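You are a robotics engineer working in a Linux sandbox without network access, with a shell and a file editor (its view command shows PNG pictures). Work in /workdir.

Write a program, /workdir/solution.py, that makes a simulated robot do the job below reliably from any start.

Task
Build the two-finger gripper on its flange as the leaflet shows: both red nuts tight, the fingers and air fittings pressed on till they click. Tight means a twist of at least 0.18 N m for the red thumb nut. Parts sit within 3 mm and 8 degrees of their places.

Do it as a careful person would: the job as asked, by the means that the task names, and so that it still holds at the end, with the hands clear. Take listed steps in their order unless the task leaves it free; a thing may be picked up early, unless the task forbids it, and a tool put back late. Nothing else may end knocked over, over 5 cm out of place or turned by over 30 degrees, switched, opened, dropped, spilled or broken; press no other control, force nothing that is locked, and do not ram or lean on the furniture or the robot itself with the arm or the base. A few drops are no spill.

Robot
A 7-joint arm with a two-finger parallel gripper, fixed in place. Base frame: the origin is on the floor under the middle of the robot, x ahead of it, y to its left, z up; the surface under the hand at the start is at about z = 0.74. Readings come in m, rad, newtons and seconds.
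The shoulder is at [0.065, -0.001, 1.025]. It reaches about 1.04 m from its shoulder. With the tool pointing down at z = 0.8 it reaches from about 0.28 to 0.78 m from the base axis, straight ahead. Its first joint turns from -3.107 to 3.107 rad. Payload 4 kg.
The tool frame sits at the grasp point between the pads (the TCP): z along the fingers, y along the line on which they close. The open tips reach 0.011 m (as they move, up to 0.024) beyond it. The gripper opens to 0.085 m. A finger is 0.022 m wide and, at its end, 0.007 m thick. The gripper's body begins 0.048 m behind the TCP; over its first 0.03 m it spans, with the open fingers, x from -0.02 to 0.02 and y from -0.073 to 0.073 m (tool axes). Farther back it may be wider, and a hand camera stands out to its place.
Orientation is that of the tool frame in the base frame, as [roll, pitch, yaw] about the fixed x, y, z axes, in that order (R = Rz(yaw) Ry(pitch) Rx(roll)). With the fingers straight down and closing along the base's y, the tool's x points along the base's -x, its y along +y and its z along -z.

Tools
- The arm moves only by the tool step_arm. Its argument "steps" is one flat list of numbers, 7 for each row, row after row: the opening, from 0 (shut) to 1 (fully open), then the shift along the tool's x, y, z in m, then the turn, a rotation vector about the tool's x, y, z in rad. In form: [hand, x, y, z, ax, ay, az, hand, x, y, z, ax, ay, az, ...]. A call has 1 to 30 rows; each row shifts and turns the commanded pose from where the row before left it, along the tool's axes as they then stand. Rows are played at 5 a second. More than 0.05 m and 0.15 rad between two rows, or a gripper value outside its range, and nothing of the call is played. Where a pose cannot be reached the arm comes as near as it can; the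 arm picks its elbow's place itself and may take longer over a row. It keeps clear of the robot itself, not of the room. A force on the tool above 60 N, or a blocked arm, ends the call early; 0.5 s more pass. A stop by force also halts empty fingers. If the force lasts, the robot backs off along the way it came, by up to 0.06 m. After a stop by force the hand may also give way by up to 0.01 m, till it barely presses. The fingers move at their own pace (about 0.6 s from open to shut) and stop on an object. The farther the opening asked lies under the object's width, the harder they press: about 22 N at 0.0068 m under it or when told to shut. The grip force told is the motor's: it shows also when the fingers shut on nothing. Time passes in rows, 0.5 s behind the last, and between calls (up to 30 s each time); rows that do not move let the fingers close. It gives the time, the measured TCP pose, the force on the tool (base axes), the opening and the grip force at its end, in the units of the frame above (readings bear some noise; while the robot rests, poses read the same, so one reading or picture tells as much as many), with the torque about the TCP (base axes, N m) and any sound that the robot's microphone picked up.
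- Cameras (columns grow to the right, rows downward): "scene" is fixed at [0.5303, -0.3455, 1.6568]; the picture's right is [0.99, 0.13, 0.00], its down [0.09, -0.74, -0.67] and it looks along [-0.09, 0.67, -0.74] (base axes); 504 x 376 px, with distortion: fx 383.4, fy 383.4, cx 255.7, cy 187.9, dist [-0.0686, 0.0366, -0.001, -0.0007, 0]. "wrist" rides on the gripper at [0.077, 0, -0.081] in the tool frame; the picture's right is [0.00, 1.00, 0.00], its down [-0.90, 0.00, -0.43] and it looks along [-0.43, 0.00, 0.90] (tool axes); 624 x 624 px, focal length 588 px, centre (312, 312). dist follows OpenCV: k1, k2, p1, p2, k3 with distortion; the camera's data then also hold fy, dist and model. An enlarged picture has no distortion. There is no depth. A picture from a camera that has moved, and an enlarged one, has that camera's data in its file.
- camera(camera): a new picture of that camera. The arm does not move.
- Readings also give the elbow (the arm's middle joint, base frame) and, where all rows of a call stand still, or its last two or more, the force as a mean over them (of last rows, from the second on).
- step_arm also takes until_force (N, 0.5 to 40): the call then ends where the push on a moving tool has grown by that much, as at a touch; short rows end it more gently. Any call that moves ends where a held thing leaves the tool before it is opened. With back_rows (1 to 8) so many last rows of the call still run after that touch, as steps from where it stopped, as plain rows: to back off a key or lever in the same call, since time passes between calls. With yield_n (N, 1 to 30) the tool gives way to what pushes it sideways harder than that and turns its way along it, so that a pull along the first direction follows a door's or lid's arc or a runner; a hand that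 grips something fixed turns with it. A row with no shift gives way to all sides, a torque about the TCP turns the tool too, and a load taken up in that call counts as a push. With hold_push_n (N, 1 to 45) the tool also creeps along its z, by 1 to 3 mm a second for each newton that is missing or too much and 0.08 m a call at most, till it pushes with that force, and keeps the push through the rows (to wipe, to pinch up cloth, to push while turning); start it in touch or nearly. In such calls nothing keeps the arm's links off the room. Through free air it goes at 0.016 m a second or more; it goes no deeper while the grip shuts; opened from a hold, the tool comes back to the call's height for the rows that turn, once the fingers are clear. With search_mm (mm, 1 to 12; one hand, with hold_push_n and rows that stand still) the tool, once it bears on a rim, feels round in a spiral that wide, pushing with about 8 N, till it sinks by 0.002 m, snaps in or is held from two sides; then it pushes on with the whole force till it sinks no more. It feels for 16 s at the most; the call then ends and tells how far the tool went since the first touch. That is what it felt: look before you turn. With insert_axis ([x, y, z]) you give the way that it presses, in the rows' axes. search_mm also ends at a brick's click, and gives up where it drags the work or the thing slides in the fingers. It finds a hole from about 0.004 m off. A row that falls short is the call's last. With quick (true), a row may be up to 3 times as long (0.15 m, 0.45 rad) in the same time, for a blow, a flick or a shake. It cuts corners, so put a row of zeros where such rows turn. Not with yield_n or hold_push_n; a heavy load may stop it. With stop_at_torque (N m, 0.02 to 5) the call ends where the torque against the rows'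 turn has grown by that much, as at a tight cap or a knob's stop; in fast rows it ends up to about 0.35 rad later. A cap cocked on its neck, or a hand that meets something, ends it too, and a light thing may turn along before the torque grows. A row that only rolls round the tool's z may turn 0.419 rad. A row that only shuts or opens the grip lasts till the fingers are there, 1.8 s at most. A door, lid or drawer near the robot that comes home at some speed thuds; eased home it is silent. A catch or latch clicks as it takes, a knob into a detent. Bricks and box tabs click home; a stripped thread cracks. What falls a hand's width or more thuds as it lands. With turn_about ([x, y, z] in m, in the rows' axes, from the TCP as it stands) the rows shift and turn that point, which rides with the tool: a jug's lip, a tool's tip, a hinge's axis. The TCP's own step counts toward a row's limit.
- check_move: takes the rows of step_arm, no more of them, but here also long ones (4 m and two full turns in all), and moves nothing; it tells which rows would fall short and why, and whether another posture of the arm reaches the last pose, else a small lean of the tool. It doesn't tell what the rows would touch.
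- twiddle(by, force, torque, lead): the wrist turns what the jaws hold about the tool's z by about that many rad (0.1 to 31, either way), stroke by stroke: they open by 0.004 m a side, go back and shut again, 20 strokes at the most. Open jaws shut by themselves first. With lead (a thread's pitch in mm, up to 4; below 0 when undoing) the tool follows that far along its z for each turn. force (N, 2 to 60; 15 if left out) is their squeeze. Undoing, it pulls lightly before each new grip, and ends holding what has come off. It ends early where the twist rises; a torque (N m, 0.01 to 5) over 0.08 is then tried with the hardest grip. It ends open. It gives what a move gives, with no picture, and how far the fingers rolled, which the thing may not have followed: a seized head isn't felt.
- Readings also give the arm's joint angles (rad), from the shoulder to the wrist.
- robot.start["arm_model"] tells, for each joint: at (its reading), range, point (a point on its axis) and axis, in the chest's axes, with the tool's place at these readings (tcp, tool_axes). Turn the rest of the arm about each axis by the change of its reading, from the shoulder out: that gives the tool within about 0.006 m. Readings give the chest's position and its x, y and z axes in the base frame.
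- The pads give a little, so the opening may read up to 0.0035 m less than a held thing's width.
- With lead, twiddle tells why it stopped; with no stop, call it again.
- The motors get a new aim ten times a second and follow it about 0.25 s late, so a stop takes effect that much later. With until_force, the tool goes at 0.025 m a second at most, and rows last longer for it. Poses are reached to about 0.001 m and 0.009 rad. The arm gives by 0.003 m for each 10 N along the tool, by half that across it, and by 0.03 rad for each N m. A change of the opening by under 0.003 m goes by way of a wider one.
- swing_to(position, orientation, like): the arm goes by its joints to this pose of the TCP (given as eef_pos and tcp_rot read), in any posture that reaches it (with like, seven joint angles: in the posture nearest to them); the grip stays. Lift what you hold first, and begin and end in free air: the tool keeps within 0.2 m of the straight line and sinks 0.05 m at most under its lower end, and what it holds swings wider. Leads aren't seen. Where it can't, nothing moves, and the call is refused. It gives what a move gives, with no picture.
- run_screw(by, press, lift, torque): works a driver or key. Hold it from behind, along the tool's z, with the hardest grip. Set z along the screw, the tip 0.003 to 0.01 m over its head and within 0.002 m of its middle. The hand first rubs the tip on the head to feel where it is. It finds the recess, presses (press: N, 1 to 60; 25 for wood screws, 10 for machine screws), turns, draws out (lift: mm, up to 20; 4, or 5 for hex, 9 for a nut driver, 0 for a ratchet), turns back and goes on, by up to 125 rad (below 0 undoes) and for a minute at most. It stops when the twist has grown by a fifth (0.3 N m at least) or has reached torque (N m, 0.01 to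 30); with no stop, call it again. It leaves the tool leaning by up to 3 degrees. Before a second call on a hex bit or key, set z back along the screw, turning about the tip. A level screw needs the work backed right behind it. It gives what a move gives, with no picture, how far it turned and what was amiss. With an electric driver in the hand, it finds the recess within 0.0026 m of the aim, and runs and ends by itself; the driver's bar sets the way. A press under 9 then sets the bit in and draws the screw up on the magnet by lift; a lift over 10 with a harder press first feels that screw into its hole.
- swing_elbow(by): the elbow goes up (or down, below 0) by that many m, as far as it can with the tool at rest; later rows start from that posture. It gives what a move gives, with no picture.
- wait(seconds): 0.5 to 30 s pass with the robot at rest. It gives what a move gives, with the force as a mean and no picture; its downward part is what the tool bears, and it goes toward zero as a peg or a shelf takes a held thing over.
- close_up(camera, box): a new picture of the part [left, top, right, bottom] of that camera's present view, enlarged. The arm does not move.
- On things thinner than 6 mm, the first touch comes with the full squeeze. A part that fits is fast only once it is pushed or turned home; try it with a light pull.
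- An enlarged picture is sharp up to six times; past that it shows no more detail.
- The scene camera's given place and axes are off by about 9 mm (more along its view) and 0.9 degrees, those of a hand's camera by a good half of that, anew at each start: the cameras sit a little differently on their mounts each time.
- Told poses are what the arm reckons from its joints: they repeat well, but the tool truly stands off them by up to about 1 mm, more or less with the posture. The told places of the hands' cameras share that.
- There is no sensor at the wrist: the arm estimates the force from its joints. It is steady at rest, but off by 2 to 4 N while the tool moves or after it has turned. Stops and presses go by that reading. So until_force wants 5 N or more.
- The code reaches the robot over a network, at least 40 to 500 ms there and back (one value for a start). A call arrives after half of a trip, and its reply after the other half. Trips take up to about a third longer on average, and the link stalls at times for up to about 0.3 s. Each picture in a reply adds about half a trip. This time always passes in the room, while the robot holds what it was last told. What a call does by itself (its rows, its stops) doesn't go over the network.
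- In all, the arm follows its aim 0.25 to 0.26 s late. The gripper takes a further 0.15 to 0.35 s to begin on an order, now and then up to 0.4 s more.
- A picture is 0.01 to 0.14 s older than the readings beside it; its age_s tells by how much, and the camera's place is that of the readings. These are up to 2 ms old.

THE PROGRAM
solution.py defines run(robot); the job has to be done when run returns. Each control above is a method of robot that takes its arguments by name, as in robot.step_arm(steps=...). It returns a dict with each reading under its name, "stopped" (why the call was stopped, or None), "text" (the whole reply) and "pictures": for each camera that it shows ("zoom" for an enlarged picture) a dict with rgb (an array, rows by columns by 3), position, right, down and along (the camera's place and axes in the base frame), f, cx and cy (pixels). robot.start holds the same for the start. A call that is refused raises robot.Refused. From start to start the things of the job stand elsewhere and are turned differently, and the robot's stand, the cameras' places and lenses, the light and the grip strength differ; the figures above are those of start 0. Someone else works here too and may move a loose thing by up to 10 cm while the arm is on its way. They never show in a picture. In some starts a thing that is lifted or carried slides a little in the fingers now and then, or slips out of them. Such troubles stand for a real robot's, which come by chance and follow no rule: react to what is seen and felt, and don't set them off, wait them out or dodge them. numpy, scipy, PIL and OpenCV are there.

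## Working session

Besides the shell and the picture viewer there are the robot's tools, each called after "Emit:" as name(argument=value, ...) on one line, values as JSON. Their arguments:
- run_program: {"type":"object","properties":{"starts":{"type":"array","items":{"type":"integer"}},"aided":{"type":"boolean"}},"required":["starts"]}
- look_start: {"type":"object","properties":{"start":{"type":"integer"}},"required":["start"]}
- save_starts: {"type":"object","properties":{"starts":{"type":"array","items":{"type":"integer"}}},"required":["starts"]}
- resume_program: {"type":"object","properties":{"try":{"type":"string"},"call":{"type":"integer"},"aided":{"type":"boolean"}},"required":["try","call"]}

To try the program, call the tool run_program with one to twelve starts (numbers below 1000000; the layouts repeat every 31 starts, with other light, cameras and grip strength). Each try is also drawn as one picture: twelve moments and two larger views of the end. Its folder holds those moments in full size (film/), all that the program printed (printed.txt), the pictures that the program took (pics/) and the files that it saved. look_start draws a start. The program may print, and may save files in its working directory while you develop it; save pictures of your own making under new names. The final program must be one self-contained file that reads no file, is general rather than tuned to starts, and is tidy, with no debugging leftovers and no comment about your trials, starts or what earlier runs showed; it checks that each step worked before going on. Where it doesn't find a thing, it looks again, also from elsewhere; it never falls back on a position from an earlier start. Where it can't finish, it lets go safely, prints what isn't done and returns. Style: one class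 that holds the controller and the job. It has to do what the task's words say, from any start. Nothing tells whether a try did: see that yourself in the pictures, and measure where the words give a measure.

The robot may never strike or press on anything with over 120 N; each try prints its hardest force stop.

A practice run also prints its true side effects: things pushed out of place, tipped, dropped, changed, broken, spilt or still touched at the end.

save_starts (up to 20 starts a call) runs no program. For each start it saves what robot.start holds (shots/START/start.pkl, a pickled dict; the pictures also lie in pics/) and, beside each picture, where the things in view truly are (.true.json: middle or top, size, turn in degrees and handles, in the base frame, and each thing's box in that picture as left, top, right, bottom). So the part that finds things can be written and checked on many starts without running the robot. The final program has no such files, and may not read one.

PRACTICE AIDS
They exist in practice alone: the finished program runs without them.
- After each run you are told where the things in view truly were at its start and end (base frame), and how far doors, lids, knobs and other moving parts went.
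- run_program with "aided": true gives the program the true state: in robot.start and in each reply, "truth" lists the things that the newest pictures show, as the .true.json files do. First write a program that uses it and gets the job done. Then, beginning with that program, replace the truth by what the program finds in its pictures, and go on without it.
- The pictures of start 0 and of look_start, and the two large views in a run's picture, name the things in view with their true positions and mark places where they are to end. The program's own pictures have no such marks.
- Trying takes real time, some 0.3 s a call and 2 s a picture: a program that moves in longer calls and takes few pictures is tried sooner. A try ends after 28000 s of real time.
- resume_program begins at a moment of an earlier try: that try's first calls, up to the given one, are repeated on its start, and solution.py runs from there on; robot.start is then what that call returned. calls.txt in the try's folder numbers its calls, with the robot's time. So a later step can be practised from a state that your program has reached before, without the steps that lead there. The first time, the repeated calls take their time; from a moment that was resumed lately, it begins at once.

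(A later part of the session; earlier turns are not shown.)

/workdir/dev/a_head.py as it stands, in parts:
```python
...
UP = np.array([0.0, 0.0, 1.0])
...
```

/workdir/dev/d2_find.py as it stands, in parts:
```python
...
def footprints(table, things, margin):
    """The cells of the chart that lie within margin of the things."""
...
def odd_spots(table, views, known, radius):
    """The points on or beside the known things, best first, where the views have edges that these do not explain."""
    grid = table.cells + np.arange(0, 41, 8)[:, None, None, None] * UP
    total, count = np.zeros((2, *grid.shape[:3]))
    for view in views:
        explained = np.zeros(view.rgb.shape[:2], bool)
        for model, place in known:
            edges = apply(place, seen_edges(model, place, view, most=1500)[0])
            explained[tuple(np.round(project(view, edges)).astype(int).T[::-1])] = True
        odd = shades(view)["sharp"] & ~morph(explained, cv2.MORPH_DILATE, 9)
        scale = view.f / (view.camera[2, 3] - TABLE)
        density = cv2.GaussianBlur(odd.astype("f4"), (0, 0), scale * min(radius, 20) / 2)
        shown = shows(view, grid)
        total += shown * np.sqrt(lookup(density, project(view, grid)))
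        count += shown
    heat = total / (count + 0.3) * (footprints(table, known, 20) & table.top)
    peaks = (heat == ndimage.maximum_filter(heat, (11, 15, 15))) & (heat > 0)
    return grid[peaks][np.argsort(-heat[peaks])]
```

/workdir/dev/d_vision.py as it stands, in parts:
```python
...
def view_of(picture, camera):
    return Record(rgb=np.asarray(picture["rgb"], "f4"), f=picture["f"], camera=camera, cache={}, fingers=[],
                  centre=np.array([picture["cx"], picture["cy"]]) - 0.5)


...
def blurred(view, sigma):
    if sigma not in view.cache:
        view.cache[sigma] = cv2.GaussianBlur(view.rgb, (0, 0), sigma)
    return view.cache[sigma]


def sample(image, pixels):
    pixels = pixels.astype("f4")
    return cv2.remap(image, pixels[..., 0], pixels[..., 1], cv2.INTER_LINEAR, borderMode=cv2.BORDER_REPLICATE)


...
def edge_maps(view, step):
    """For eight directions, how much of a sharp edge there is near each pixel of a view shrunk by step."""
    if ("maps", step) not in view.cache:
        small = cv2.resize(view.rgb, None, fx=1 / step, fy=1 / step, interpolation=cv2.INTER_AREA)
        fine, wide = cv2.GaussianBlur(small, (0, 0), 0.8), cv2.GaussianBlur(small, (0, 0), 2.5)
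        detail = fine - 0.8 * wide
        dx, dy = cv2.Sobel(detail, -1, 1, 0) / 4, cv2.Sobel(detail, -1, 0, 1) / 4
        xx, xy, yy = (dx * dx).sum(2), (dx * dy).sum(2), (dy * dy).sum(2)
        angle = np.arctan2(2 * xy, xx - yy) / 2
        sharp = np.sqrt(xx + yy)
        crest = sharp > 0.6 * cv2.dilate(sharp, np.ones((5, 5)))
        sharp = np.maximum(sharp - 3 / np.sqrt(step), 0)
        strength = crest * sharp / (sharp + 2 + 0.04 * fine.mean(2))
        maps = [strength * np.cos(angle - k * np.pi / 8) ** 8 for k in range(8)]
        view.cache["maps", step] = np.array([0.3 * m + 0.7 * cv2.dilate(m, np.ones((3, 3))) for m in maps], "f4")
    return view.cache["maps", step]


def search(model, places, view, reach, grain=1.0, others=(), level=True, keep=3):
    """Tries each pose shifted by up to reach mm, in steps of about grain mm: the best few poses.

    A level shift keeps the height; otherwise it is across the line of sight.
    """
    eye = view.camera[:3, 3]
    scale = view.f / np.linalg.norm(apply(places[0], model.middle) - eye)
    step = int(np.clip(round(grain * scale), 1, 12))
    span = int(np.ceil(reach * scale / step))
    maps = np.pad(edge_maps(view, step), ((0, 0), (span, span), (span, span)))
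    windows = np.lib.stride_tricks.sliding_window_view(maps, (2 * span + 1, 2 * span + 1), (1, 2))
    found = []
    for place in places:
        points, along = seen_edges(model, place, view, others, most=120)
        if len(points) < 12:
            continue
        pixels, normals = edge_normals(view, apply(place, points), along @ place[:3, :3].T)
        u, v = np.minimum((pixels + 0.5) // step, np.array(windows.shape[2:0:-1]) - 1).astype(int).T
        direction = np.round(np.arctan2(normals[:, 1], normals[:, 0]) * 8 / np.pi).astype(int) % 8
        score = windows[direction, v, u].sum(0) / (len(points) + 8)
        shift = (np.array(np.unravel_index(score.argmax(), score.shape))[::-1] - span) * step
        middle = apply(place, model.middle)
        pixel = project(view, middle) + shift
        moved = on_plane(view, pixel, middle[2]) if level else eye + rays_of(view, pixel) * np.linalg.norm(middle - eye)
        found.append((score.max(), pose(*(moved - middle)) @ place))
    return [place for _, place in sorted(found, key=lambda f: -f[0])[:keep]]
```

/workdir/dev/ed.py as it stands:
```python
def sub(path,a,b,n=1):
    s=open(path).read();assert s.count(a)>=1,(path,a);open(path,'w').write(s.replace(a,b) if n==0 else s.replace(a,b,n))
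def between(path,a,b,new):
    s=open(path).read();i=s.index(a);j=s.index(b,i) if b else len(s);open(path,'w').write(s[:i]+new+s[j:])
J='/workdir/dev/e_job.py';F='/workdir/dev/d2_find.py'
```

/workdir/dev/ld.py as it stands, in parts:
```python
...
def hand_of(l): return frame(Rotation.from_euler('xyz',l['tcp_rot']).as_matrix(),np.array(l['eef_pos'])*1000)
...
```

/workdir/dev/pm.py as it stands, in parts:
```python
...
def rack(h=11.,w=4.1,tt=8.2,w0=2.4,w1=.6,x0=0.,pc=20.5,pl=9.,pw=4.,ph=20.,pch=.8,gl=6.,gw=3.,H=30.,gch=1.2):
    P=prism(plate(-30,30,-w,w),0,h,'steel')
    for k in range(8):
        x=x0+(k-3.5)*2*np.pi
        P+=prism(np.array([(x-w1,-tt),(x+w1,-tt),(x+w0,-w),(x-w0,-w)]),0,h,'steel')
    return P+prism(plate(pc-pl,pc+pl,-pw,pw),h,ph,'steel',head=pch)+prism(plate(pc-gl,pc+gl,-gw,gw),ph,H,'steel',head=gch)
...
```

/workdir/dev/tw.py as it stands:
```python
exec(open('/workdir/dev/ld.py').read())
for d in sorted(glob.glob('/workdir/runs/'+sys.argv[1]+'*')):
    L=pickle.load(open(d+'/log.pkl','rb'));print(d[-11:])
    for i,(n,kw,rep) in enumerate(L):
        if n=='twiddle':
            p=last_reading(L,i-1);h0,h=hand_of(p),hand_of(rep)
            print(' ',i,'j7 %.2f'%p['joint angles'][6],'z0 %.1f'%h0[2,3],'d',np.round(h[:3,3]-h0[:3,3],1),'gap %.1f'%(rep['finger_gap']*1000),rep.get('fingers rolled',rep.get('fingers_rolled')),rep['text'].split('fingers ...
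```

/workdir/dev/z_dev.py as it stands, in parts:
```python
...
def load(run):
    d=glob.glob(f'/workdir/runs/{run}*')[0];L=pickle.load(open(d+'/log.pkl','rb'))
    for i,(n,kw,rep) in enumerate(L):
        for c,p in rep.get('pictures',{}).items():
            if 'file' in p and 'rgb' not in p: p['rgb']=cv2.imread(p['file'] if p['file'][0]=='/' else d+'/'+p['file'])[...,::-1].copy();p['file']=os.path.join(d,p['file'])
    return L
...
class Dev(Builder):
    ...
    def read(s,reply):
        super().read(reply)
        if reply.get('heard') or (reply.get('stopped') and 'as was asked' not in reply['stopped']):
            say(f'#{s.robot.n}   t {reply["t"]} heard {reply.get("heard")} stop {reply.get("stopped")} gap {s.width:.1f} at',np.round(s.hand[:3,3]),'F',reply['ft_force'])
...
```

```bash
df -h /workdir /tmp | cat; free -g; du -sh /workdir/runs; ls /workdir/runs | grep 029; for d in /workdir/runs/029*; do echo $d $(ls $d | wc -l); tail -2 $d/dev.txt 2>/dev/null | cut -c1-160; done; ps aux --sort=-%mem | head -8 | cut -c1-200
```

```text
Filesystem      Size  Used Avail Use% Mounted on
/dev/vda        252G  8.4G   73G  11% /
/dev/vda        252G  8.4G   73G  11% /
               total        used        free      shared  buff/cache   available
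Mem:               3           0           2           0           0           3
Swap:              0           0           0
6.8G	/workdir/runs
029_start0
029_start1
029_start13
029_start2
029_start4
029_start5
029_start6
029_start7
/workdir/runs/029_start0 126
#242 RECOVER
#274 FIND PROPPED faint []
/workdir/runs/029_start1 122
#273 SURVEY 1 cpu 182 block(114,446)0.94 cover(611,291)0.99 nut(438,182)0.96 nut(511,427)0.92 tip(592,99)0.99 tip(450,64)0.98 sensor(295,495)0.82 fitting(94,403
#273 RECOVER
/workdir/runs/029_start13 133
#265   t 438.0 heard None stop stopped in row 7: the held thing left the tool; the commanded pose is now the measured one gap 0.0 at [772. 251. 891.] F [0.8, 0.
#265 RECOVER
/workdir/runs/029_start2 98
#215 propped rack: score 0.38 n 472 d [ 21.35  -5.62 -10.85] [-14.5 -65.3  12.3]
#224 propped rack: score 0.37 n 522 d [  5.9   29.36 -15.99] [   7.9    3.  -169.7]
/workdir/runs/029_start4 124
#278 FIND PROPPED faint []
#287 propped dowel: score 0.10 n 531 d [-17.19  10.    -5.03] [ 40.7  90.9 -31.6]
/workdir/runs/029_start5 528
#1247 SURVEY 9 cpu 17 block(221,412)0.95
#1247 RECOVER
/workdir/runs/029_start6 99
#223 guess rack[0.35]: score 0.35 n 198 d [11.31 -2.34 -1.57] [0.7 6.1 0.6]
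#223 RECOVER
/workdir/runs/029_start7 137
#306 loose cover[(0.95,608),(0.95,608)]: score 0.95 n 608 d [-0.01 -0.5   0.03] [ 0. -0. -0.]
#309 picked gap 58.0 force 27.5
USER       PID %CPU %MEM    VSZ   RSS TTY      STAT START   TIME COMMAND
root         1  0.3  0.3  66080 13856 ?        S<Ll 06:02   1:58 /process_api --firecracker-init --addr 0.0.0.0:2024 --max-ws-buffer-size 32768 --block-local-connections --log-vsock-port 5002 --contro
agent    27043  0.0  0.1   7112  4216 ?        R    14:26   0:00 ps aux --sort=-%mem
agent    27045  0.0  0.0   7696  3356 ?        S    14:26   0:00 cut -c1-200
agent      444  0.0  0.0   5996  3232 ?        Ss   06:02   0:00 bash /dev/fd/3
agent    26993  0.0  0.0   5996  3224 ?        S    14:26   0:00 bash /dev/fd/3
agent    27044  0.0  0.0   7696  3168 ?        S    14:26   0:00 head -8
```

```bash
cd /workdir/dev; sed -i 's/^b.survey(1)/Dev.find_propped=Builder.find_propped;b.survey(1)/' t22.py; echo "print([(p.name,p.place[:3,3].round(1)) for p in b.loose if p.propped or p.name=='rack'],b.scores)" >> t22.py; cd /tmp/w; python /workdir/dev/t22.py; grep -n "\.rgb\|blurred(" /workdir/dev/{d_vision,d2_find,e_job}.py
```

```text
import peak MB 83 now 83 cpu 0.4
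models peak MB 132 now 114 cpu 1.5
/workdir/runs/029_start5/prop275.pkl
chart peak MB 358 now 337 cpu 4.0
furniture peak MB 566 now 566 cpu 10.7
odd_spots peak MB 686 now 586 cpu 13.2
round peak MB 686 now 586 cpu 13.2
end peak MB 686 now 340 cpu 16.2
[('nut', array([520.1, 281.8, 786.6]))] [0.96, 0.99, 1.0, 1.0, 0.89, 0.8, 0.78, 0.89, 0.88]
/workdir/dev/d_vision.py:32:    return ((pixels >= margin) & (pixels <= np.array(view.rgb.shape[1::-1]) - 1 - margin)).all(-1)
/workdir/dev/d_vision.py:35:def blurred(view, sigma):
/workdir/dev/d_vision.py:37:        view.cache[sigma] = cv2.GaussianBlur(view.rgb, (0, 0), sigma)
/workdir/dev/d_vision.py:73:    image, tangent = blurred(view, 0.7 * step), normals[:, None, ::-1] * [1, -1]
/workdir/dev/d_vision.py:142:        small = cv2.resize(view.rgb, None, fx=1 / step, fy=1 / step, interpolation=cv2.INTER_AREA)
/workdir/dev/d2_find.py:22:        image, soft = blurred(view, 1.2), blurred(view, 3.0)
/workdir/dev/d2_find.py:54:    grey, shown = sample(view.rgb, pixels).mean(2), within(view, pixels)
/workdir/dev/d2_find.py:236:        explained = np.zeros(view.rgb.shape[:2], bool)
```

```bash
cd /workdir/dev; grep -n "uint8\|astype(\"u1\")" d_vision.py | head; python - <<'E'
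from ed import *
V='/workdir/dev/d_vision.py'
sub(V,'rgb=np.asarray(picture["rgb"], "f4")','rgb=np.ascontiguousarray(picture["rgb"])')
sub(V,'''def blurred(view, sigma):
    if sigma not in view.cache:
        view.cache[sigma] = cv2.GaussianBlur(view.rgb, (0, 0), sigma)
    return view.cache[sigma]
''','''def blurred(view, sigma):
    return cv2.GaussianBlur(view.rgb.astype("f4"), (0, 0), sigma)
''')
sub(V,'''    image, tangent = blurred(view, 0.7 * step), normals[:, None, ::-1] * [1, -1]
    profile = sum(sample(image, line + k * step * tangent) for k in (-1.5, 0, 1.5)) / 3
''','''    if ("blur", step) not in view.cache:
        view.cache["blur", step] = (256 * blurred(view, 0.7 * step)).astype("u2")
    tangent = normals[:, None, ::-1] * [1, -1]
    profile = np.mean([sample(view.cache["blur", step], line + k * step * tangent) for k in (-1.5, 0, 1.5)], 0) / 256
''')
sub(V,'small = cv2.resize(view.rgb, None,','small = cv2.resize(view.rgb.astype("f4"), None,')
sub(V,'''np.array([0.3 * m + 0.7 * cv2.dilate(m, np.ones((3, 3))) for m in maps], "f4")''','''np.array([75 * m + 175 * cv2.dilate(m, np.ones((3, 3))) for m in maps], "u1")''')
sub(V,'windows[direction, v, u].sum(0) /','windows[direction, v, u].sum(0, "i4") /')
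sub(F,'''    grid = table.cells + np.arange(0, 41, 8)[:, None, None, None] * UP
    total, count = np.zeros((2, *grid.shape[:3]))
''','''    near = footprints(table, known, 20) & table.top
    grid = table.cells[near] + np.arange(0, 41, 8)[:, None, None] * UP
    total, count = np.zeros((2, *grid.shape[:2]))
''')
sub(F,'''    heat = total / (count + 0.3) * (footprints(table, known, 20) & table.top)
    peaks = (heat == ndimage.maximum_filter(heat, (11, 15, 15))) & (heat > 0)
    return grid[peaks][np.argsort(-heat[peaks])]''','''    heat = np.zeros((len(grid), *near.shape), "f4")
    heat[:, near] = total / (count + 0.3)
    peaks = ((heat == ndimage.maximum_filter(heat, (11, 15, 15))) & (heat > 0))[:, near]
    return grid[peaks][np.argsort(-heat[:, near][peaks])]''')
E
cd /tmp/w; python /workdir/dev/t22.py
```

```text
import peak MB 83 now 82 cpu 0.5
models peak MB 132 now 111 cpu 1.6
/workdir/runs/029_start5/prop275.pkl
chart peak MB 245 now 219 cpu 4.3
furniture peak MB 348 now 348 cpu 11.8
odd_spots peak MB 349 now 349 cpu 12.8
round peak MB 349 now 349 cpu 12.8
end peak MB 349 now 349 cpu 16.1
[('nut', array([520.1, 281.8, 786.6]))] [0.96, 0.99, 1.0, 1.0, 0.89, 0.8, 0.78, 0.89, 0.88]
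```

```bash
cd /workdir; for s in 0 1 2 4 6 7 13; do echo == $s; grep -A14 -E "FORCED|held thing left" runs/029_start$s/dev.txt | grep -v " base: " | grep -E "FORCED|SURVEY|PLAN|propped|PROPPED|INSERT|stop|loose|guess" | sed -E 's/  */ /g; s/\[ /[/g; s/ (block|housing|cover|tip|sensor|fitting|finger|nut)\([0-9,-]*\)[0-9.]*//g' | cut -c1-150 | head -30; done
```

```text
== 0
#242 FORCED STUD
#274 FIND PROPPED faint []
== 1
#73 FORCED DROP pinion carry [366. 367. 844.]
#107 SURVEY 1 cpu 11 pinion(472,260)0.94 dowel(30,434)0.8 dowel(253,473)0.75 rack(323,231)0.91 rack(334,558)0.88
#107 PLAN pinion t 202.5 at [472. 260. 740.] up 1.00 cost 0.0/13.2 gap 36.5 pt (0, 0, 10.5) lean 0/0 roll -1/-45 
#110 guess pinion[0.92, 0.92, 0.34]: score 0.92 n 168 d [0.31 0.51 -0.01] [-0. 0. -0.]
#111 loose pinion[(0.81,1108),(0.81,1108)]: score 0.81 n 1108 d [0.28 0.47 -0.03] [0. -0. -0.]
#121 INSERT pinion aside [0. 0.] height 7.07 clicked False shift [0. 0.] off [0.27 0.16] F [1.5, -0.4, -0.8]
#126 PLAN rack t 244.2 at [334. 558. 740.] up 1.00 cost 0.3/8.3 gap 18 pt (20, 0, 18) lean 0/0 roll -71/93 
#129 guess rack[0.82, 0.81, 0.31, 0.58]: score 0.82 n 144 d [0.97 -0.19 -0.01] [0. 0. -0.3]
#130 loose rack[(0.79,980),(0.79,980)]: score 0.79 n 980 d [1.03 -0.17 -0.02] [0. 0. -0.4]
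#203 FORCED DROP dowel assembly [337. 382. 836.]
#237 FIND PROPPED faint []
#246 propped dowel: score 0.13 n 582 d [-13.46 -3.3 -20.6 ] [-103. 40.3 97.7]
#255 propped dowel: score 0.02 n 588 d [-10.07 -6.89 5.85] [134.2 61. -86.3]
#264 propped dowel: score 0.05 n 587 d [-14.44 -9.92 -20.51] [-68.3 64.3 -37.6]
#273 propped dowel: score 0.04 n 441 d [-0.13 -0.39 -16.44] [-1.3 1.9 105.9]
#273 SURVEY 1 cpu 182
== 2
#91 FORCED DROP rack carry [433. 325. 855.]
#125 FIND PROPPED faint [[562. 492. 746.]]
#134 propped rack: score 0.40 n 394 d [-14. 12.66 0.8 ] [-65.5 -127.5 -6.8]
#143 propped rack: score 0.27 n 364 d [7.66 22.44 -23.67] [-120.2 -86.2 -86.1]
#152 propped rack: score 0.41 n 290 d [19.75 0.52 -3.17] [-114.7 69.1 102.8]
#161 propped rack: score 0.83 n 366 d [-7.67 22.33 -13.06] [75.4 -31.2 -38.5]
#161 SURVEY 1 cpu 61 dowel(306,245)0.79 dowel(212,453)0.79 rack(252,217)0.86 rack(423,342 up0.2 PROPPED z775)
#161 PLAN rack t 276.9 at [423. 342. 775.] up 0.18 cost 24.5/29.8 gap 65 pt (0, 0, 6.5) lean 30/20 roll 5/-84 PARK
#164 guess rack[0.4]: score 0.40 n 109 d [15.11 2.68 1.24] [-4.9 -12.2 12.6]
#197 FIND PROPPED faint [[900. -30. 746.]
== 4
#112 FORCED DROP pinion carry [616. 51. 847.]
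#146 FIND PROPPED faint [[525. -171. 746.]]
#155 propped pinion: score 0.82 n 480 d [0.57 -0.44 -1.38] [-14.8 -11. -15.9]
#155 SURVEY 1 cpu 14 dowel(452,222)0.88 dowel(522,150)0.82 rack(585,400)0.92 rack(498,-87)0.86 pinion(526,-173 up0.9 PROPPED z745)
#155 PLAN pinion t 264.9 at [526. -173. 745.] up 0.95 cost 3.3/4.0 gap 36.5 pt (0, 0, 10.5) lean 15/3 roll -43/-5 PARK
#158 guess pinion[0.71]: score 0.71 n 164 d [0.06 0.21 -1.63] [0.6 -0.3 0. ]
#159 loose pinion[(0.79,1072)]: score 0.79 n 1072 d [0.15 -0.01 -0.7 ] [-0.4 -0.2 0.1]
#172 PLAN pinion t 298.1 at [617. 222. 740.] up 1.00 cost 0.0/12.3 gap 36.5 pt (0, 0, 10.5) lean 0/0 roll -5/-20 
#174 guess pinion[0.9, 0.93, 0.36]: score 0.93 n 168 d [0.73 0.17 -0. ] [0. 0. -60.1]
#175 loose pinion[(0.81,1122),(0.82,1100)]: score 0.81 n 1122 d [0.68 0.18 0. ] [0. -0. -0.1]
#244 FORCED DROP dowel carry [616. 8. 851.]
#278 FIND PROPPED faint []
#287 propped dowel: score 0.10 n 531 d [-17.19 10. -5.03] [40.7 90.9 -31.6]
== 6
#94 FORCED DROP rack assembly [404. 343. 836.]
#128 FIND PROPPED faint [[406. 790. 746.]
#164 FIND PROPPED faint [[359. 752. 746.]
#173 propped rack: score 0.33 n 368 d [-20.21 -13.9 -0.46] [92.6 -8.3 -72.9]
== 7
#193 FORCED DROP dowel assembly [362. 432. 837.]
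#228 FIND PROPPED faint [[921. 94. 750.]
#237 propped dowel: score 0.15 n 599 d [-12.64 9.87 -1.11] [142.3 -101.2 10.9]
#246 propped dowel: score 0.76 n 597 d [0.72 1.43 -8.64] [81.2 -160.3 0.1]
#246 SURVEY 2 cpu 17 dowel(357,437 up-1.0 PROPPED z793)
#246 PLAN dowel t 397.4 at [357. 437. 793.] up -1.00 cost 36.1/58.8 gap 20 pt (0, 0, 15.5) lean 60/30 roll 64/-70 PARK
#249 guess dowel[0.62]: score 0.62 n 153 d [0.17 0.21 -4.98] [1.1 -0.5 0.1]
#250 loose dowel[(0.99,384)]: score 0.99 n 384 d [0.12 0.1 0.09] [0.1 -0.1 -1.2]
#264 PLAN dowel t 434.6 at [519. 446. 745.] up 0.00 cost 18.4/47.5 gap 20 pt (0, 0, 15.5) lean 30/60 roll 108/-85 PARK
#267 guess dowel[0.91, 0.65, 0.93]: score 0.93 n 200 d [-6.32 -2.12 -0.02] [-80. -132.7 89.4]
#268 loose dowel[(0.93,586),(0.92,592)]: score 0.93 n 586 d [-6.27 -2.09 -0. ] [0. 0. -2.2]
== 13
#265 t 438.0 heard None stop stopped in row 7: the held thing left the tool; the commanded pose is now the measured one gap 0.0 at [772. 251. 891.] F 
```

```bash
cd /workdir; grep -v " base: " runs/029_start5/dev.txt | awk '/FORCED/{c=26} c>0{print; c--}' | sed -E 's/  */ /g; s/\[ /[/g; s/ (block|housing|cover|tip)\([0-9,-]*\)[0-9.]*//g' | cut -c1-170 | grep -E "FORCED|SURVEY|PLAN|propped|PROPPED|INSERT|stop|built" | head -70; python dev/tw.py 029_start5
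```

```text
#113 FORCED DROP rack carry [442. 342. 854.]
#147 SURVEY 1 cpu 12 nut(646,12)0.96 nut(598,143)0.92 sensor(470,176)0.9 fitting(529,494)0.81 fitting(413,140)0.75 finger(532,374)0.88 finger(402,215)0.88 dowel(187,552)0
#147 PLAN rack t 291.4 at [471. 459. 740.] up 1.00 cost 0.1/16.6 gap 18 pt (20, 0, 18) lean 0/0 roll 26/-83 
#160 built pinion: score 0.81 n 728 d [-0.16 -0.06 -0.03] [0. -0.1 0.2]
#162 INSERT rack aside [0. 0.] height -0.31 clicked False shift [-0. 0.35] off [-0.04 -0.61] F [0.8, -1.5, 3.8]
#167 built rack: score 0.92 n 1012 d [-0.11 0.25 -0.62] [0.4 0.1 -0.2]
#167 PLAN dowel t 340.6 at [265. 571. 740.] up 1.00 cost 0.0/15.9 gap 20 pt (0, 0, 15.5) lean 0/0 roll 4/-1 
#172 PLAN dowel t 351.2 at [265. 570. 740.] up 1.00 cost 0.0/15.9 gap 20 pt (0, 0, 15.5) lean 0/0 roll -4/-1 
#175 PLAN dowel t 355.7 at [265. 571. 740.] up 1.00 cost 0.0/15.9 gap 20 pt (0, 0, 15.5) lean 0/0 roll 2/-1 
#188 INSERT dowel aside [0. 0.] height 1.55 clicked False shift [0. 0.] off [-0.26 -0.15] F [-1.0, -1.6, 0.1]
#193 built dowel: score 0.91 n 434 d [-0.2 0.21 0.18] [0.1 -0.2 0. ]
#193 PLAN dowel t 389.2 at [187. 552. 740.] up 1.00 cost 0.0/15.5 gap 20 pt (0, 0, 15.5) lean 0/0 roll -7/21 
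#243 FORCED STUD
#275 FIND PROPPED faint []
#284 propped nut: score 0.88 n 439 d [9.42 3.88 -3.36] [-0.3 -1.7 -44.1]
#284 SURVEY 1 cpu 128 nut(646,12)0.99 sensor(470,176)0.89 fitting(529,494)0.8 fitting(413,139)0.78 finger(532,374)0.89 finger(402,215)0.88 nut(520,282 PROPPED z787)
#294 t 797.9 heard None stop the twist at the wrist rose to the torque asked for gap 38.7 at [520. 282. 811.] F [-5.6, -0.3, 2.3]
#300 built nut: score 0.79 n 492 d [-0.31 -0.09 0.72] [0.1 -0.7 -0. ]
#300 PLAN nut t 807.2 at [646. 12. 740.] up 1.00 cost 0.0/0.1 gap 35.6 pt (0, 0, 11) lean 0/0 roll 1/3 
#314 INSERT nut aside [0. 0.] height 6.18 clicked False shift [0. 0.] off [0.36 -0. ] F [0.3, -0.4, -0.4]
#319 t 1020.5 heard None stop the twist at the wrist rose to the torque asked for gap 38.5 at [423. 378. 811.] F [-2.4, -0.7, 1.0]
#325 built nut: score 0.80 n 500 d [-0.02 -0.46 0.51] [-0.4 -0.2 0. ]
#329 built rack: score 0.82 n 864 d [-0.08 0.28 -0.02] [-0.4 0. 0.1]
#329 PLAN finger t 1037.0 at [532. 374. 740.] up 1.00 cost 0.2/0.3 gap 25.9 pt (0, 0, 27) lean 0/0 roll 32/12 
#339 FORCED DROP finger carry [490. 312. 864.]
#373 SURVEY 1 cpu 15 sensor(470,176)0.88 fitting(529,494)0.78 fitting(413,140)0.77 finger(573,381 up-0.1)0.91 finger(402,215)0.86
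#377 built rack: score 0.96 n 842 d [-0. -0.84 -0.02] [-0.3 -0.1 -0. ]
#377 PLAN finger t 1141.8 at [402. 215. 740.] up 1.00 cost 0.3/0.6 gap 25.9 pt (0, 0, 27) lean 0/0 roll 57/-78 
#390 built rack: score 0.89 n 372 d [0.2 0.15 -0. ] [0.2 0.4 -0.1]
#392 t 1179.3 heard snap stop None gap 16.1 at [491. 312. 829.] F [-2.6, 1.9, 6.0]
#392 INSERT finger aside [0. 0.] height -0.78 clicked True shift [0.56 -0.02] off [-0.37 -0.05] F [-2.6, 1.9, 6.0]
#397 built finger: score 0.87 n 1226 d [-0.42 0.27 -0.85] [-0.2 0. -0.1]
#401 built rack: score 0.93 n 720 d [0.41 -0.27 0.04] [-0. -0. -0.]
#401 PLAN finger t 1194.5 at [573. 381. 751.] up -0.07 cost 0.8/3.2 gap 25.9 pt (0, 0, 27) lean 0/0 roll 43/-78 PARK
#417 PLAN finger t 1236.9 at [586. 213. 751.] up -0.07 cost 15.8/22.9 gap 25.9 pt (0, 0, 27) lean 60/34 roll 104/-53 PARK
#436 PLAN finger t 1287.7 at [338. 475. 740.] up 1.00 cost 0.2/0.2 gap 25.9 pt (0, 0, 27) lean 0/0 roll 35/7 
#525 FORCED DROP fitting assembly [406. 297. 885.]
#526 t 1479.1 heard thud stop None gap 28.8 at [406. 297. 886.] F [2.2, 0.1, 0.6]
#559 SURVEY 1 cpu 6 sensor(470,176)0.89 fitting(374,284 up-0.0)0.83
#559 PLAN fitting t 1541.0 at [374. 284. 747.] up -0.00 cost 35.4/52.6 gap 25.5 pt (0, 0, 15.5) lean 33/60 roll -129/-84 PARK
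#577 PLAN fitting t 1594.6 at [557. 415. 740.] up 1.00 cost 0.1/4.4 gap 25.5 pt (0, 0, 15.5) lean 0/0 roll 23/7 
#582 PLAN fitting t 1606.2 at [557. 416. 740.] up 1.00 cost 0.0/4.8 gap 25.5 pt (0, 0, 15.5) lean 0/0 roll 5/7 
#596 t 1637.9 heard snap stop None gap 16.1 at [417. 324. 801.] F [-0.8, -1.6, 5.7]
#596 INSERT fitting aside [0. 0.] height 0.28 clicked True shift [0. 0.] off [-0.25 -0.29] F [-0.8, -1.6, 5.7]
#601 built fitting: score 0.94 n 576 d [0.17 -0.03 0.15] [-0.1 0.1 -0.1]
#601 PLAN sensor t 1645.1 at [470. 176. 740.] up 1.00 cost 0.0/0.1 gap 23.2 pt (0, 0, 28.5) lean 0/0 roll 7/11 
#611 t 1666.4 heard thud, thud stop None gap 24.9 at [441. 301. 914.] F [0.3, 0.6, 1.2]
#611 FORCED DROP sensor carry [441. 301. 914.]
#612 t 1668.2 heard thud stop None gap 36.7 at [441. 300. 914.] F [0.1, 1.1, 0.6]
#646 FIND PROPPED faint [[829. -42. 757.]]
#655 propped sensor: score 0.26 n 504 d [0.55 0.58 -12.56] [-1. 31.7 -136.1]
#664 propped sensor: score 0.07 n 323 d [8.3 4.66 -23.17] [103.5 145.4 -13. ]
#673 propped sensor: score 0.04 n 376 d [0.94 -13.14 -0.44] [4.4 20.4 -133.4]
#682 propped sensor: score 0.00 n 616 d [15.04 3.25 -9.84] [105. 109.2 -26.2]
#691 propped sensor: score 0.54 n 483 d [0.95 -1.19 -15.82] [-103.7 -133.2 -6.5]
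#691 SURVEY 1 cpu 15
#724 FIND PROPPED faint []
#733 propped sensor: score 0.00 n 0 d [0. 0. -25.] [0. 0. 0.]
#742 propped sensor: score 0.01 n 515 d [15.37 -5.21 -8.42] [-168.7 -50.9 -17.6]
#751 propped sensor: score 0.16 n 457 d [-15.65 4.13 -16.89] [93.4 47.5 -111.2]
#760 propped sensor: score 0.51 n 485 d [1.35 -0.13 -15.91] [-39.8 -160.9 3.4]
#760 SURVEY 2 cpu 15
#792 FIND PROPPED faint []
#801 propped sensor: score 0.53 n 437 d [-7.07 10.42 -21.98] [-111.2 131. -9.6]
#810 propped sensor: score 0.00 n 0 d [0. 0. -25.] [0. 0. 0.]
#819 propped sensor: score 0.49 n 465 d [19.39 0.81 -28.65] [-143.3 94.2 -21.6]
#828 propped sensor: score 0.52 n 465 d [-0.31 0.44 -17.06] [-115.8 128.4 -14.2]
#828 SURVEY 3 cpu 13
#860 FIND PROPPED faint []
/029_start5
  243 j7 -0.39 z0 818.3 d [-1.9 -1.  -0.5] gap 38.5 3.997  3.997 / strokes: 3
  290 j7 0.09 z0 813.2 d [-0.2 -0.6 -2.9] gap 38.5 16.232  16.232 / strokes: 6
  292 j7 -2.92 z0 811.4 d [-0.6 -0.4 -2. ] gap 38.5 15.708  15.708 / strokes: 6
  294 j7 -2.93 z0 811.8 d [-0.5 -0.3 -0.7] gap 38.7 2.077  2.077 / strokes: 3 / stopped: the twist at the wrist rose to the torque asked for
  315 j7 -0.12 z0 818.3 d [-0.7 -0.6 -1.5] gap 38.5 16.057  16.057 / strokes: 6
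  317 j7 -2.98 z0 811.2 d [ 0.  -0.3 -1.1] gap 38.5 15.708  15.708 / strokes: 6
  319 j7 -3.00 z0 811.6 d [-0.3 -1.1 -0.5] gap 38.5 5.812  5.812 / strokes: 4 / stopped: the twist at the wrist rose to the torque asked for
```

```bash
cd /workdir/runs; ls 029_start1/*.jpg | tail -6; ls 029_start2/*.jpg | tail -12; ls 029_start6/*.jpg | tail -12; ls 029_start4/*.jpg | tail -3; ls 029_start1/log.pkl 029_start2/log.pkl; tail -22 029_start6/dev.txt | cut -c1-200; tail -8 029_start2/dev.txt | cut -c1-200; python - <<'E'
import cv2,numpy as np,glob
fs=['029_start1/o273_propped_dowel.jpg','029_start1/o246_propped_dowel.jpg','029_start2/o161_propped_rack.jpg','029_start2/o164_guess_rack.jpg']+sorted(glob.glob('029_start6/o*rack.jpg'))[-2:]
ims=[cv2.imread(f) for f in fs];print(fs)
cv2.imwrite('/tmp/m.png',np.vstack([np.hstack(ims[:3]),np.hstack(ims[3:])]))
E
```

```text
029_start1/o192_built_dowel.jpg
029_start1/o197_loose_dowel.jpg
029_start1/o246_propped_dowel.jpg
029_start1/o255_propped_dowel.jpg
029_start1/o264_propped_dowel.jpg
029_start1/o273_propped_dowel.jpg
029_start2/o066_loose_pinion.jpg
029_start2/o074_held_pinion.jpg
029_start2/o081_built_pinion.jpg
029_start2/o085_loose_rack.jpg
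029_start2/o134_propped_rack.jpg
029_start2/o143_propped_rack.jpg
029_start2/o152_propped_rack.jpg
029_start2/o161_propped_rack.jpg
029_start2/o164_guess_rack.jpg
029_start2/o206_propped_rack.jpg
029_start2/o215_propped_rack.jpg
029_start2/o224_propped_rack.jpg
029_start6/o065_built_housing.jpg
029_start6/o069_loose_pinion.jpg
029_start6/o077_held_pinion.jpg
029_start6/o084_built_pinion.jpg
029_start6/o088_loose_rack.jpg
029_start6/o173_propped_rack.jpg
029_start6/o184_propped_rack.jpg
029_start6/o193_propped_rack.jpg
029_start6/o203_propped_rack.jpg
029_start6/o211_propped_rack.jpg
029_start6/o220_propped_rack.jpg
029_start6/o223_guess_rack.jpg
029_start4/o234_loose_dowel.jpg
029_start4/o238_loose_dowel.jpg
029_start4/o287_propped_dowel.jpg
#128 FIND PROPPED faint [[406. 790. 746.]
 [524. 668. 755.]
 [451. 572. 746.]
 [441. 586. 755.]
 [534. 481. 755.]]
#130 RECOVER
#164 FIND PROPPED faint [[359. 752. 746.]
 [ 73. 391. 755.]
 [354. 743. 755.]
 [433. 593. 746.]
 [867.   4. 746.]
 [619. 507. 746.]]
#173 propped rack: score 0.33 n 368 d [-20.21 -13.9   -0.46] [ 92.6  -8.3 -72.9]
#184 propped rack: score 0.08 n 406 d [  0.34  27.08 -13.48] [  23.4  -66.7 -119.1]
#193 propped rack: score 0.50 n 353 d [-13.33  -3.58 -32.48] [-16.  -95.4  -1.2]
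#203 propped rack: score 0.36 n 297 d [ 28.08 -30.89 -55.86] [161.9 -67.6 -17.5]
#211 propped rack: score 0.59 n 506 d [ -1.81   1.16 -10.22] [  2.5  33.5 -11.9]
#220 propped rack: score 0.51 n 359 d [ 12.21 -13.49  -5.24] [ 89.7 -29.4 -42.9]
#220 SURVEY 2 cpu 97 block(114,446)0.94 cover(602,178)0.97 nut(491,258)0.97 nut(216,297)0.93 tip(533,298)0.98 tip(473,352)0.98 sensor(430,224)0.85 fitting(5,473)0.78 fitting(224,416)0.74 finger(452,17
#220 PLAN rack t 403.2 at [ 63. 394. 747.] up 0.83 cost 7.4/8.1 gap 18 pt (20, 0, 18) lean 30/3 roll -88/-5 PARK
#223 guess rack[0.35]: score 0.35 n 198 d [11.31 -2.34 -1.57] [0.7 6.1 0.6]
#223 RECOVER
#164 RECOVER
#197 FIND PROPPED faint [[900. -30. 746.]
 [487. 574. 746.]
 [579. 465. 755.]
 [957. -61. 755.]]
#206 propped rack: score 0.44 n 398 d [-10.22  15.64  -4.98] [-140.    66.6   25.7]
#215 propped rack: score 0.38 n 472 d [ 21.35  -5.62 -10.85] [-14.5 -65.3  12.3]
#224 propped rack: score 0.37 n 522 d [  5.9   29.36 -15.99] [   7.9    3.  -169.7]
['029_start1/o273_propped_dowel.jpg', '029_start1/o246_propped_dowel.jpg', '029_start2/o161_propped_rack.jpg', '029_start2/o164_guess_rack.jpg', '029_start6/o220_propped_rack.jpg', '029_start6/o223_guess_rack.jpg']ls: cannot access '029_start1/log.pkl': No such file or directory
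ls: cannot access '029_start2/log.pkl': No such file or directory
```

View /tmp/m.png

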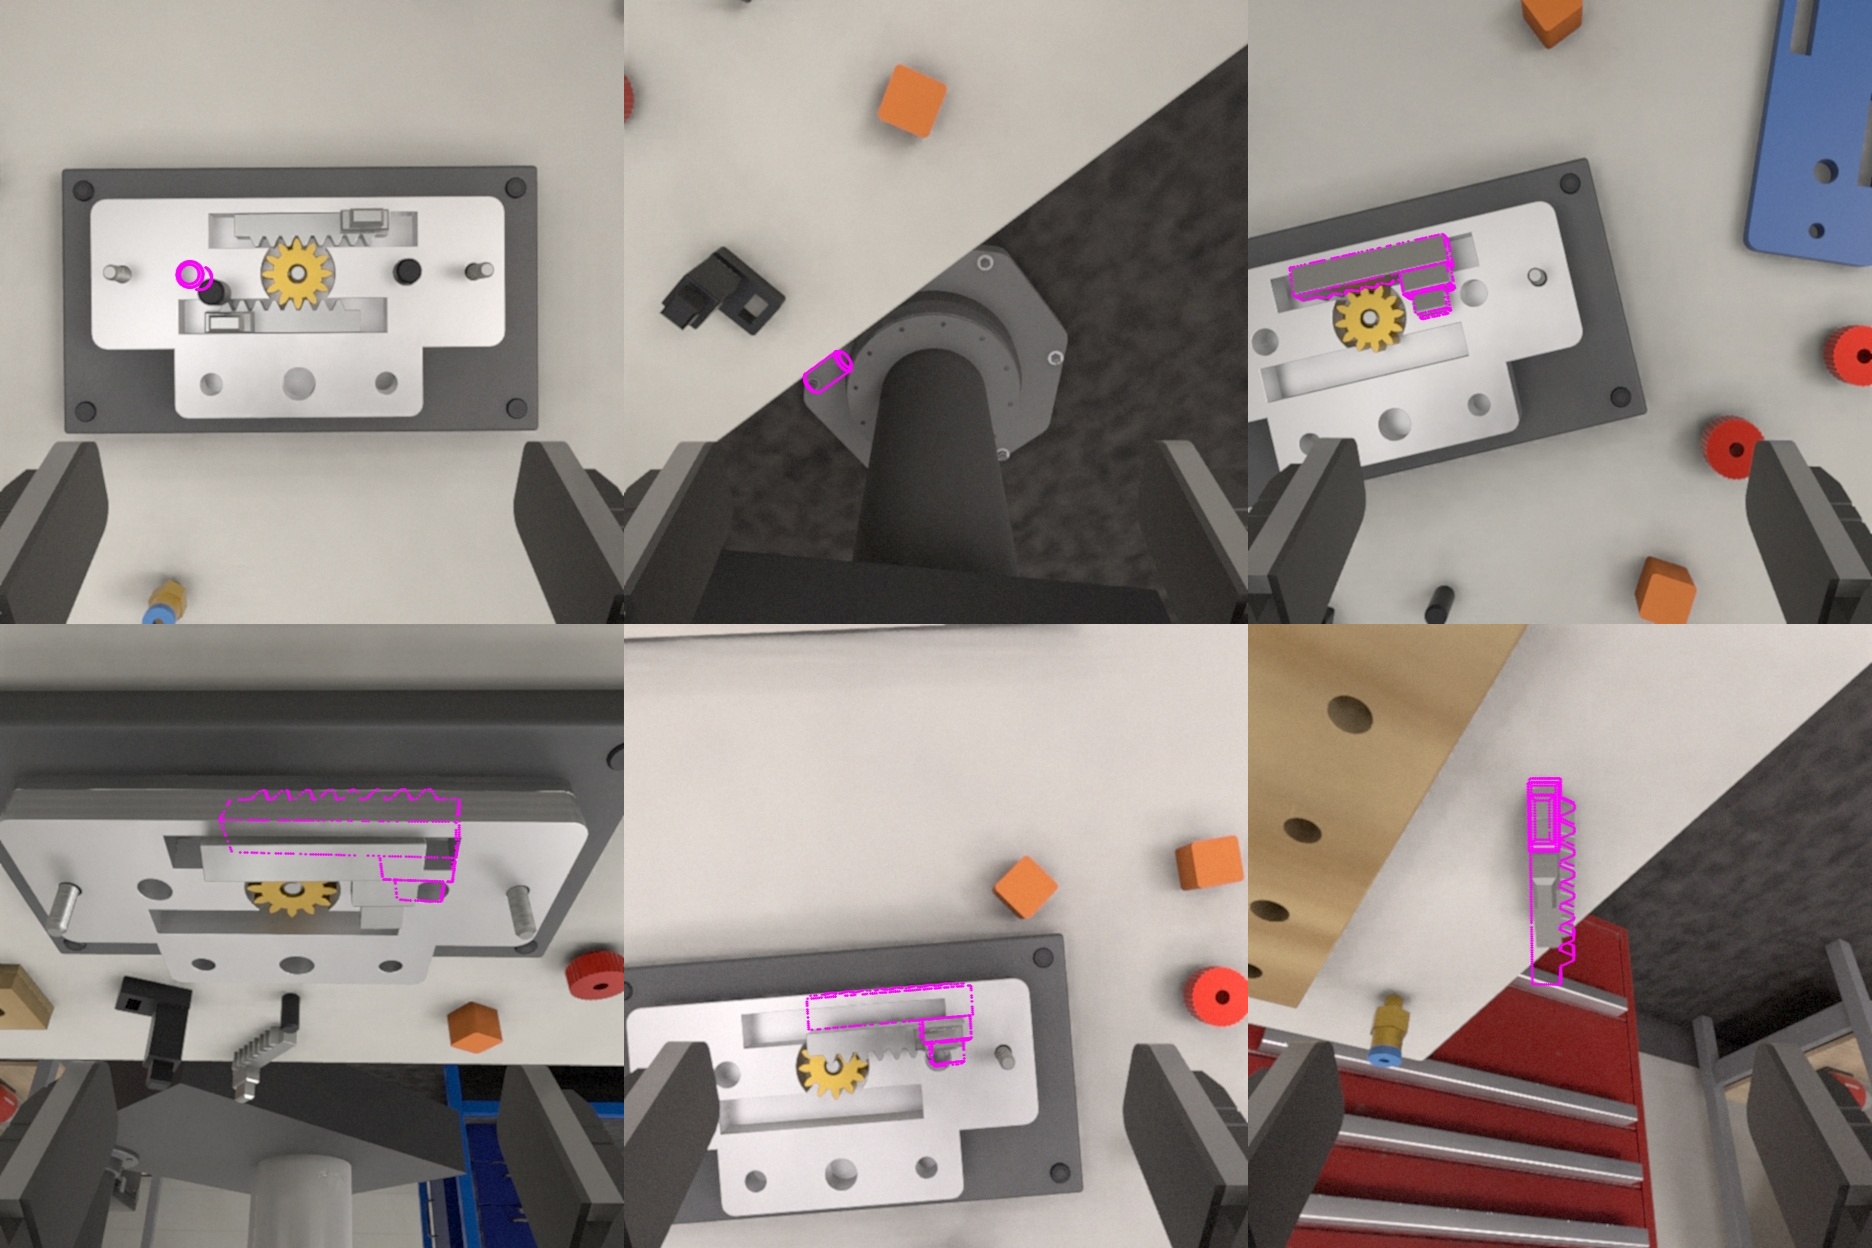

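```bash
cd /workdir/runs; for f in 0{15,16,17,18,19,20,21,22,23,24,25,26,27,28,29}*/dev.txt; do [ -f $f ] && awk -v f=${f%/*} '/PLAN/{p=$0} /picked/{k=$1} /held thing left|thud/&&!/FORCED/{ if(k!="" && c<2){c++; print f, k, "|", substr(p,1,60), "|", $0}; k=""}' $f; done 2>/dev/null | sed -E 's/  */ /g; s/\[ /[/g; s/stopped in//; s/; the commanded pose is now the measured one//; s/F \[.*//' | cut -c1-220 | head -50; grep -l "slipped out\|held thing" */printed.txt | wc -l; ls -d 0{18,22,23,26,27,28}* | wc -l
```

```text
018_start0 #110 | #102 PLAN pinion t 182.3 at [326. 295. 741.] up 1.00 cost 0. | #112 t 209.0 heard None stop  row 4: the held thing left the tool gap 0.0 at [385. 316. 831.] 
022_start6 #94 | #86 PLAN rack t 135.7 at [179. 645. 740.] up 1.00 cost 0.2/8 | #95 t 149.6 heard None stop  row 5: the held thing left the tool gap 0.0 at [195. 658. 852.] 
023_start1 #1419 | #1431 PLAN dowel t 2801.2 at [392. 506. 745.] up 0.00 cost 1 | #1437 t 2812.5 heard None stop  row 1: the held thing left the tool gap 0.0 at [367. 505. 770.] 
023_start5 #240 | #232 PLAN dowel t 449.9 at [187. 552. 740.] up 1.00 cost 0.0 | #243 t 473.7 heard thud stop None gap 21.6 at [188. 553. 845.] 
023_start7 #352 | #344 PLAN rack t 576.2 at [264. 538. 740.] up 1.00 cost 0.1/ | #359 t 616.9 heard thud stop  row 18: the held thing left the tool gap 0.0 at [277. 552. 840.] 
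027_start9 #229 | #221 PLAN rack t 418.7 at [269. 550. 740.] up 1.00 cost 0.0/ | #232 t 441.8 heard thud, thud, thud stop None gap 20.0 at [288. 573. 822.] 
028_start13 #302 | #294 PLAN nut t 472.0 at [421. 453. 740.] up 1.00 cost 0.0/0 | #312 t 672.8 heard None stop  row 1: the held thing left the tool gap 0.0 at [591. 283. 821.] 
029_start13 #263 | #255 PLAN cover t 417.7 at [780. 240. 740.] up 1.00 cost 22. | #265 t 438.0 heard None stop  row 7: the held thing left the tool gap 0.0 at [772. 251. 891.] 
029_start5 #110 | #102 PLAN rack t 203.8 at [455. 552. 740.] up 1.00 cost 0.6/ | #113 t 234.5 heard thud stop None gap 20.5 at [442. 342. 854.] 
029_start5 #522 | #515 PLAN fitting t 1454.0 at [413. 140. 740.] up 1.00 cost | #526 t 1479.1 heard thud stop None gap 28.8 at [406. 297. 886.] 
11
28
```

```bash
cd /workdir/runs; grep -H "slipped out\|held thing" */printed.txt | cut -c1-140 | uniq | head -30; cd ../dev; cat > t23.py <<'E'
exec(open('/workdir/dev/ld.py').read())
import re
for d in sorted(glob.glob('/workdir/runs/0[12]*')):
    if not os.path.exists(d+'/log.pkl') or not os.path.exists(d+'/printed.txt') or not re.search('slipped out|held thing',open(d+'/printed.txt').read()): continue
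    L=pickle.load(open(d+'/log.pkl','rb'));prev=None;t0=None;c=0
    for i,(n,kw,rep) in enumerate(L):
        if 'finger_gap' not in rep: continue
        g=rep['finger_gap']*1000
        if n=='step_arm' and prev and kw['steps'][0]==0:
            pg=prev['finger_gap']*1000
            if pg-g>3 and g>5 and len(kw['steps'])==7: t0=rep['t'];p0=hand_of(rep)[:3,3]
            if g<3 and 5<pg and prev['finger_force']>5 and c<3:
                c+=1;print(d[-11:],i,f'width {pg:.0f} after {rep["t"]-t0:.1f}s picked at',p0.round(),'from',hand_of(prev)[:3,3].round(),'to',hand_of(rep)[:3,3].round(),'rows',len(kw['steps'])//7,str(rep['stopped'])[:18])
        prev=rep
E
python t23.py
```

```text
018_start0/printed.txt:pinion: stopped in row 4: the held thing left the tool; the commanded pose is now the measured one
022_start6/printed.txt:rack: stopped in row 5: the held thing left the tool; the commanded pose is now the measured one
023_start1/printed.txt:Step 6, dowel: stopped in row 1: the held thing left the tool; the commanded pose is now the measured one
023_start2/printed.txt:Step 9, nut: it slipped out of the fingers
023_start7/printed.txt:Step 4, rack: stopped in row 18: the held thing left the tool; the commanded pose is now the measured one
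027_start10/printed.txt:Step 1, nut: it slipped out of the fingers
027_start8/printed.txt:Step 1, dowel: it slipped out of the fingers
028_start13/printed.txt:Step 8, nut: it slipped out of the fingers
028_start13/printed.txt:Step 8, nut: stopped in row 1: the held thing left the tool; the commanded pose is now the measured one
028_start13/printed.txt:Step 8, nut: stopped in row 4: the held thing left the tool; the commanded pose is now the measured one
028_start9/printed.txt:miss rack 11.3; Step 4, rack: it slipped out of the fingers
029_start0/printed.txt:Step 1, housing: it slipped out of the fingers
029_start13/printed.txt:Step 4, rack: it slipped out of the fingers
029_start13/printed.txt:Step 7, cover: stopped in row 7: the held thing left the tool; the commanded pose is now the measured one
/018_start0 112 width 26 after 4.9s picked at [327. 293. 770.] from [327. 294. 830.] to [385. 316. 831.] rows 11 stopped in row 4: 
/022_start6 95 width 8 after 3.4s picked at [195. 657. 777.] from [195. 657. 798.] to [195. 658. 852.] rows 5 stopped in row 5: 
/023_start7 359 width 8 after 18.7s picked at [275. 556. 777.] from [332. 463. 912.] to [277. 552. 840.] rows 20 stopped in row 18:
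027_start10 299 width 26 after 1.4s picked at [736. 143. 772.] from [736. 143. 772.] to [736. 143. 792.] rows 4 None
/027_start8 304 width 10 after 14.7s picked at [577. 309. 763.] from [557. 155. 787.] to [559. 156. 778.] rows 26 stopped in row 16:
028_start13 262 width 26 after 8.6s picked at [660. 400. 769.] from [418. 446. 799.] to [418. 448. 784.] rows 4 None
028_start13 370 width 25 after 1.4s picked at [590. 282. 812.] from [590. 282. 812.] to [592. 284. 837.] rows 4 stopped in row 4: 
028_start13 419 width 26 after 1.4s picked at [591. 283. 813.] from [591. 283. 813.] to [590. 284. 836.] rows 4 stopped in row 4: 
/028_start9 158 width 8 after 3.3s picked at [558. 401. 778.] from [558. 401. 797.] to [558. 401. 838.] rows 4 None
```

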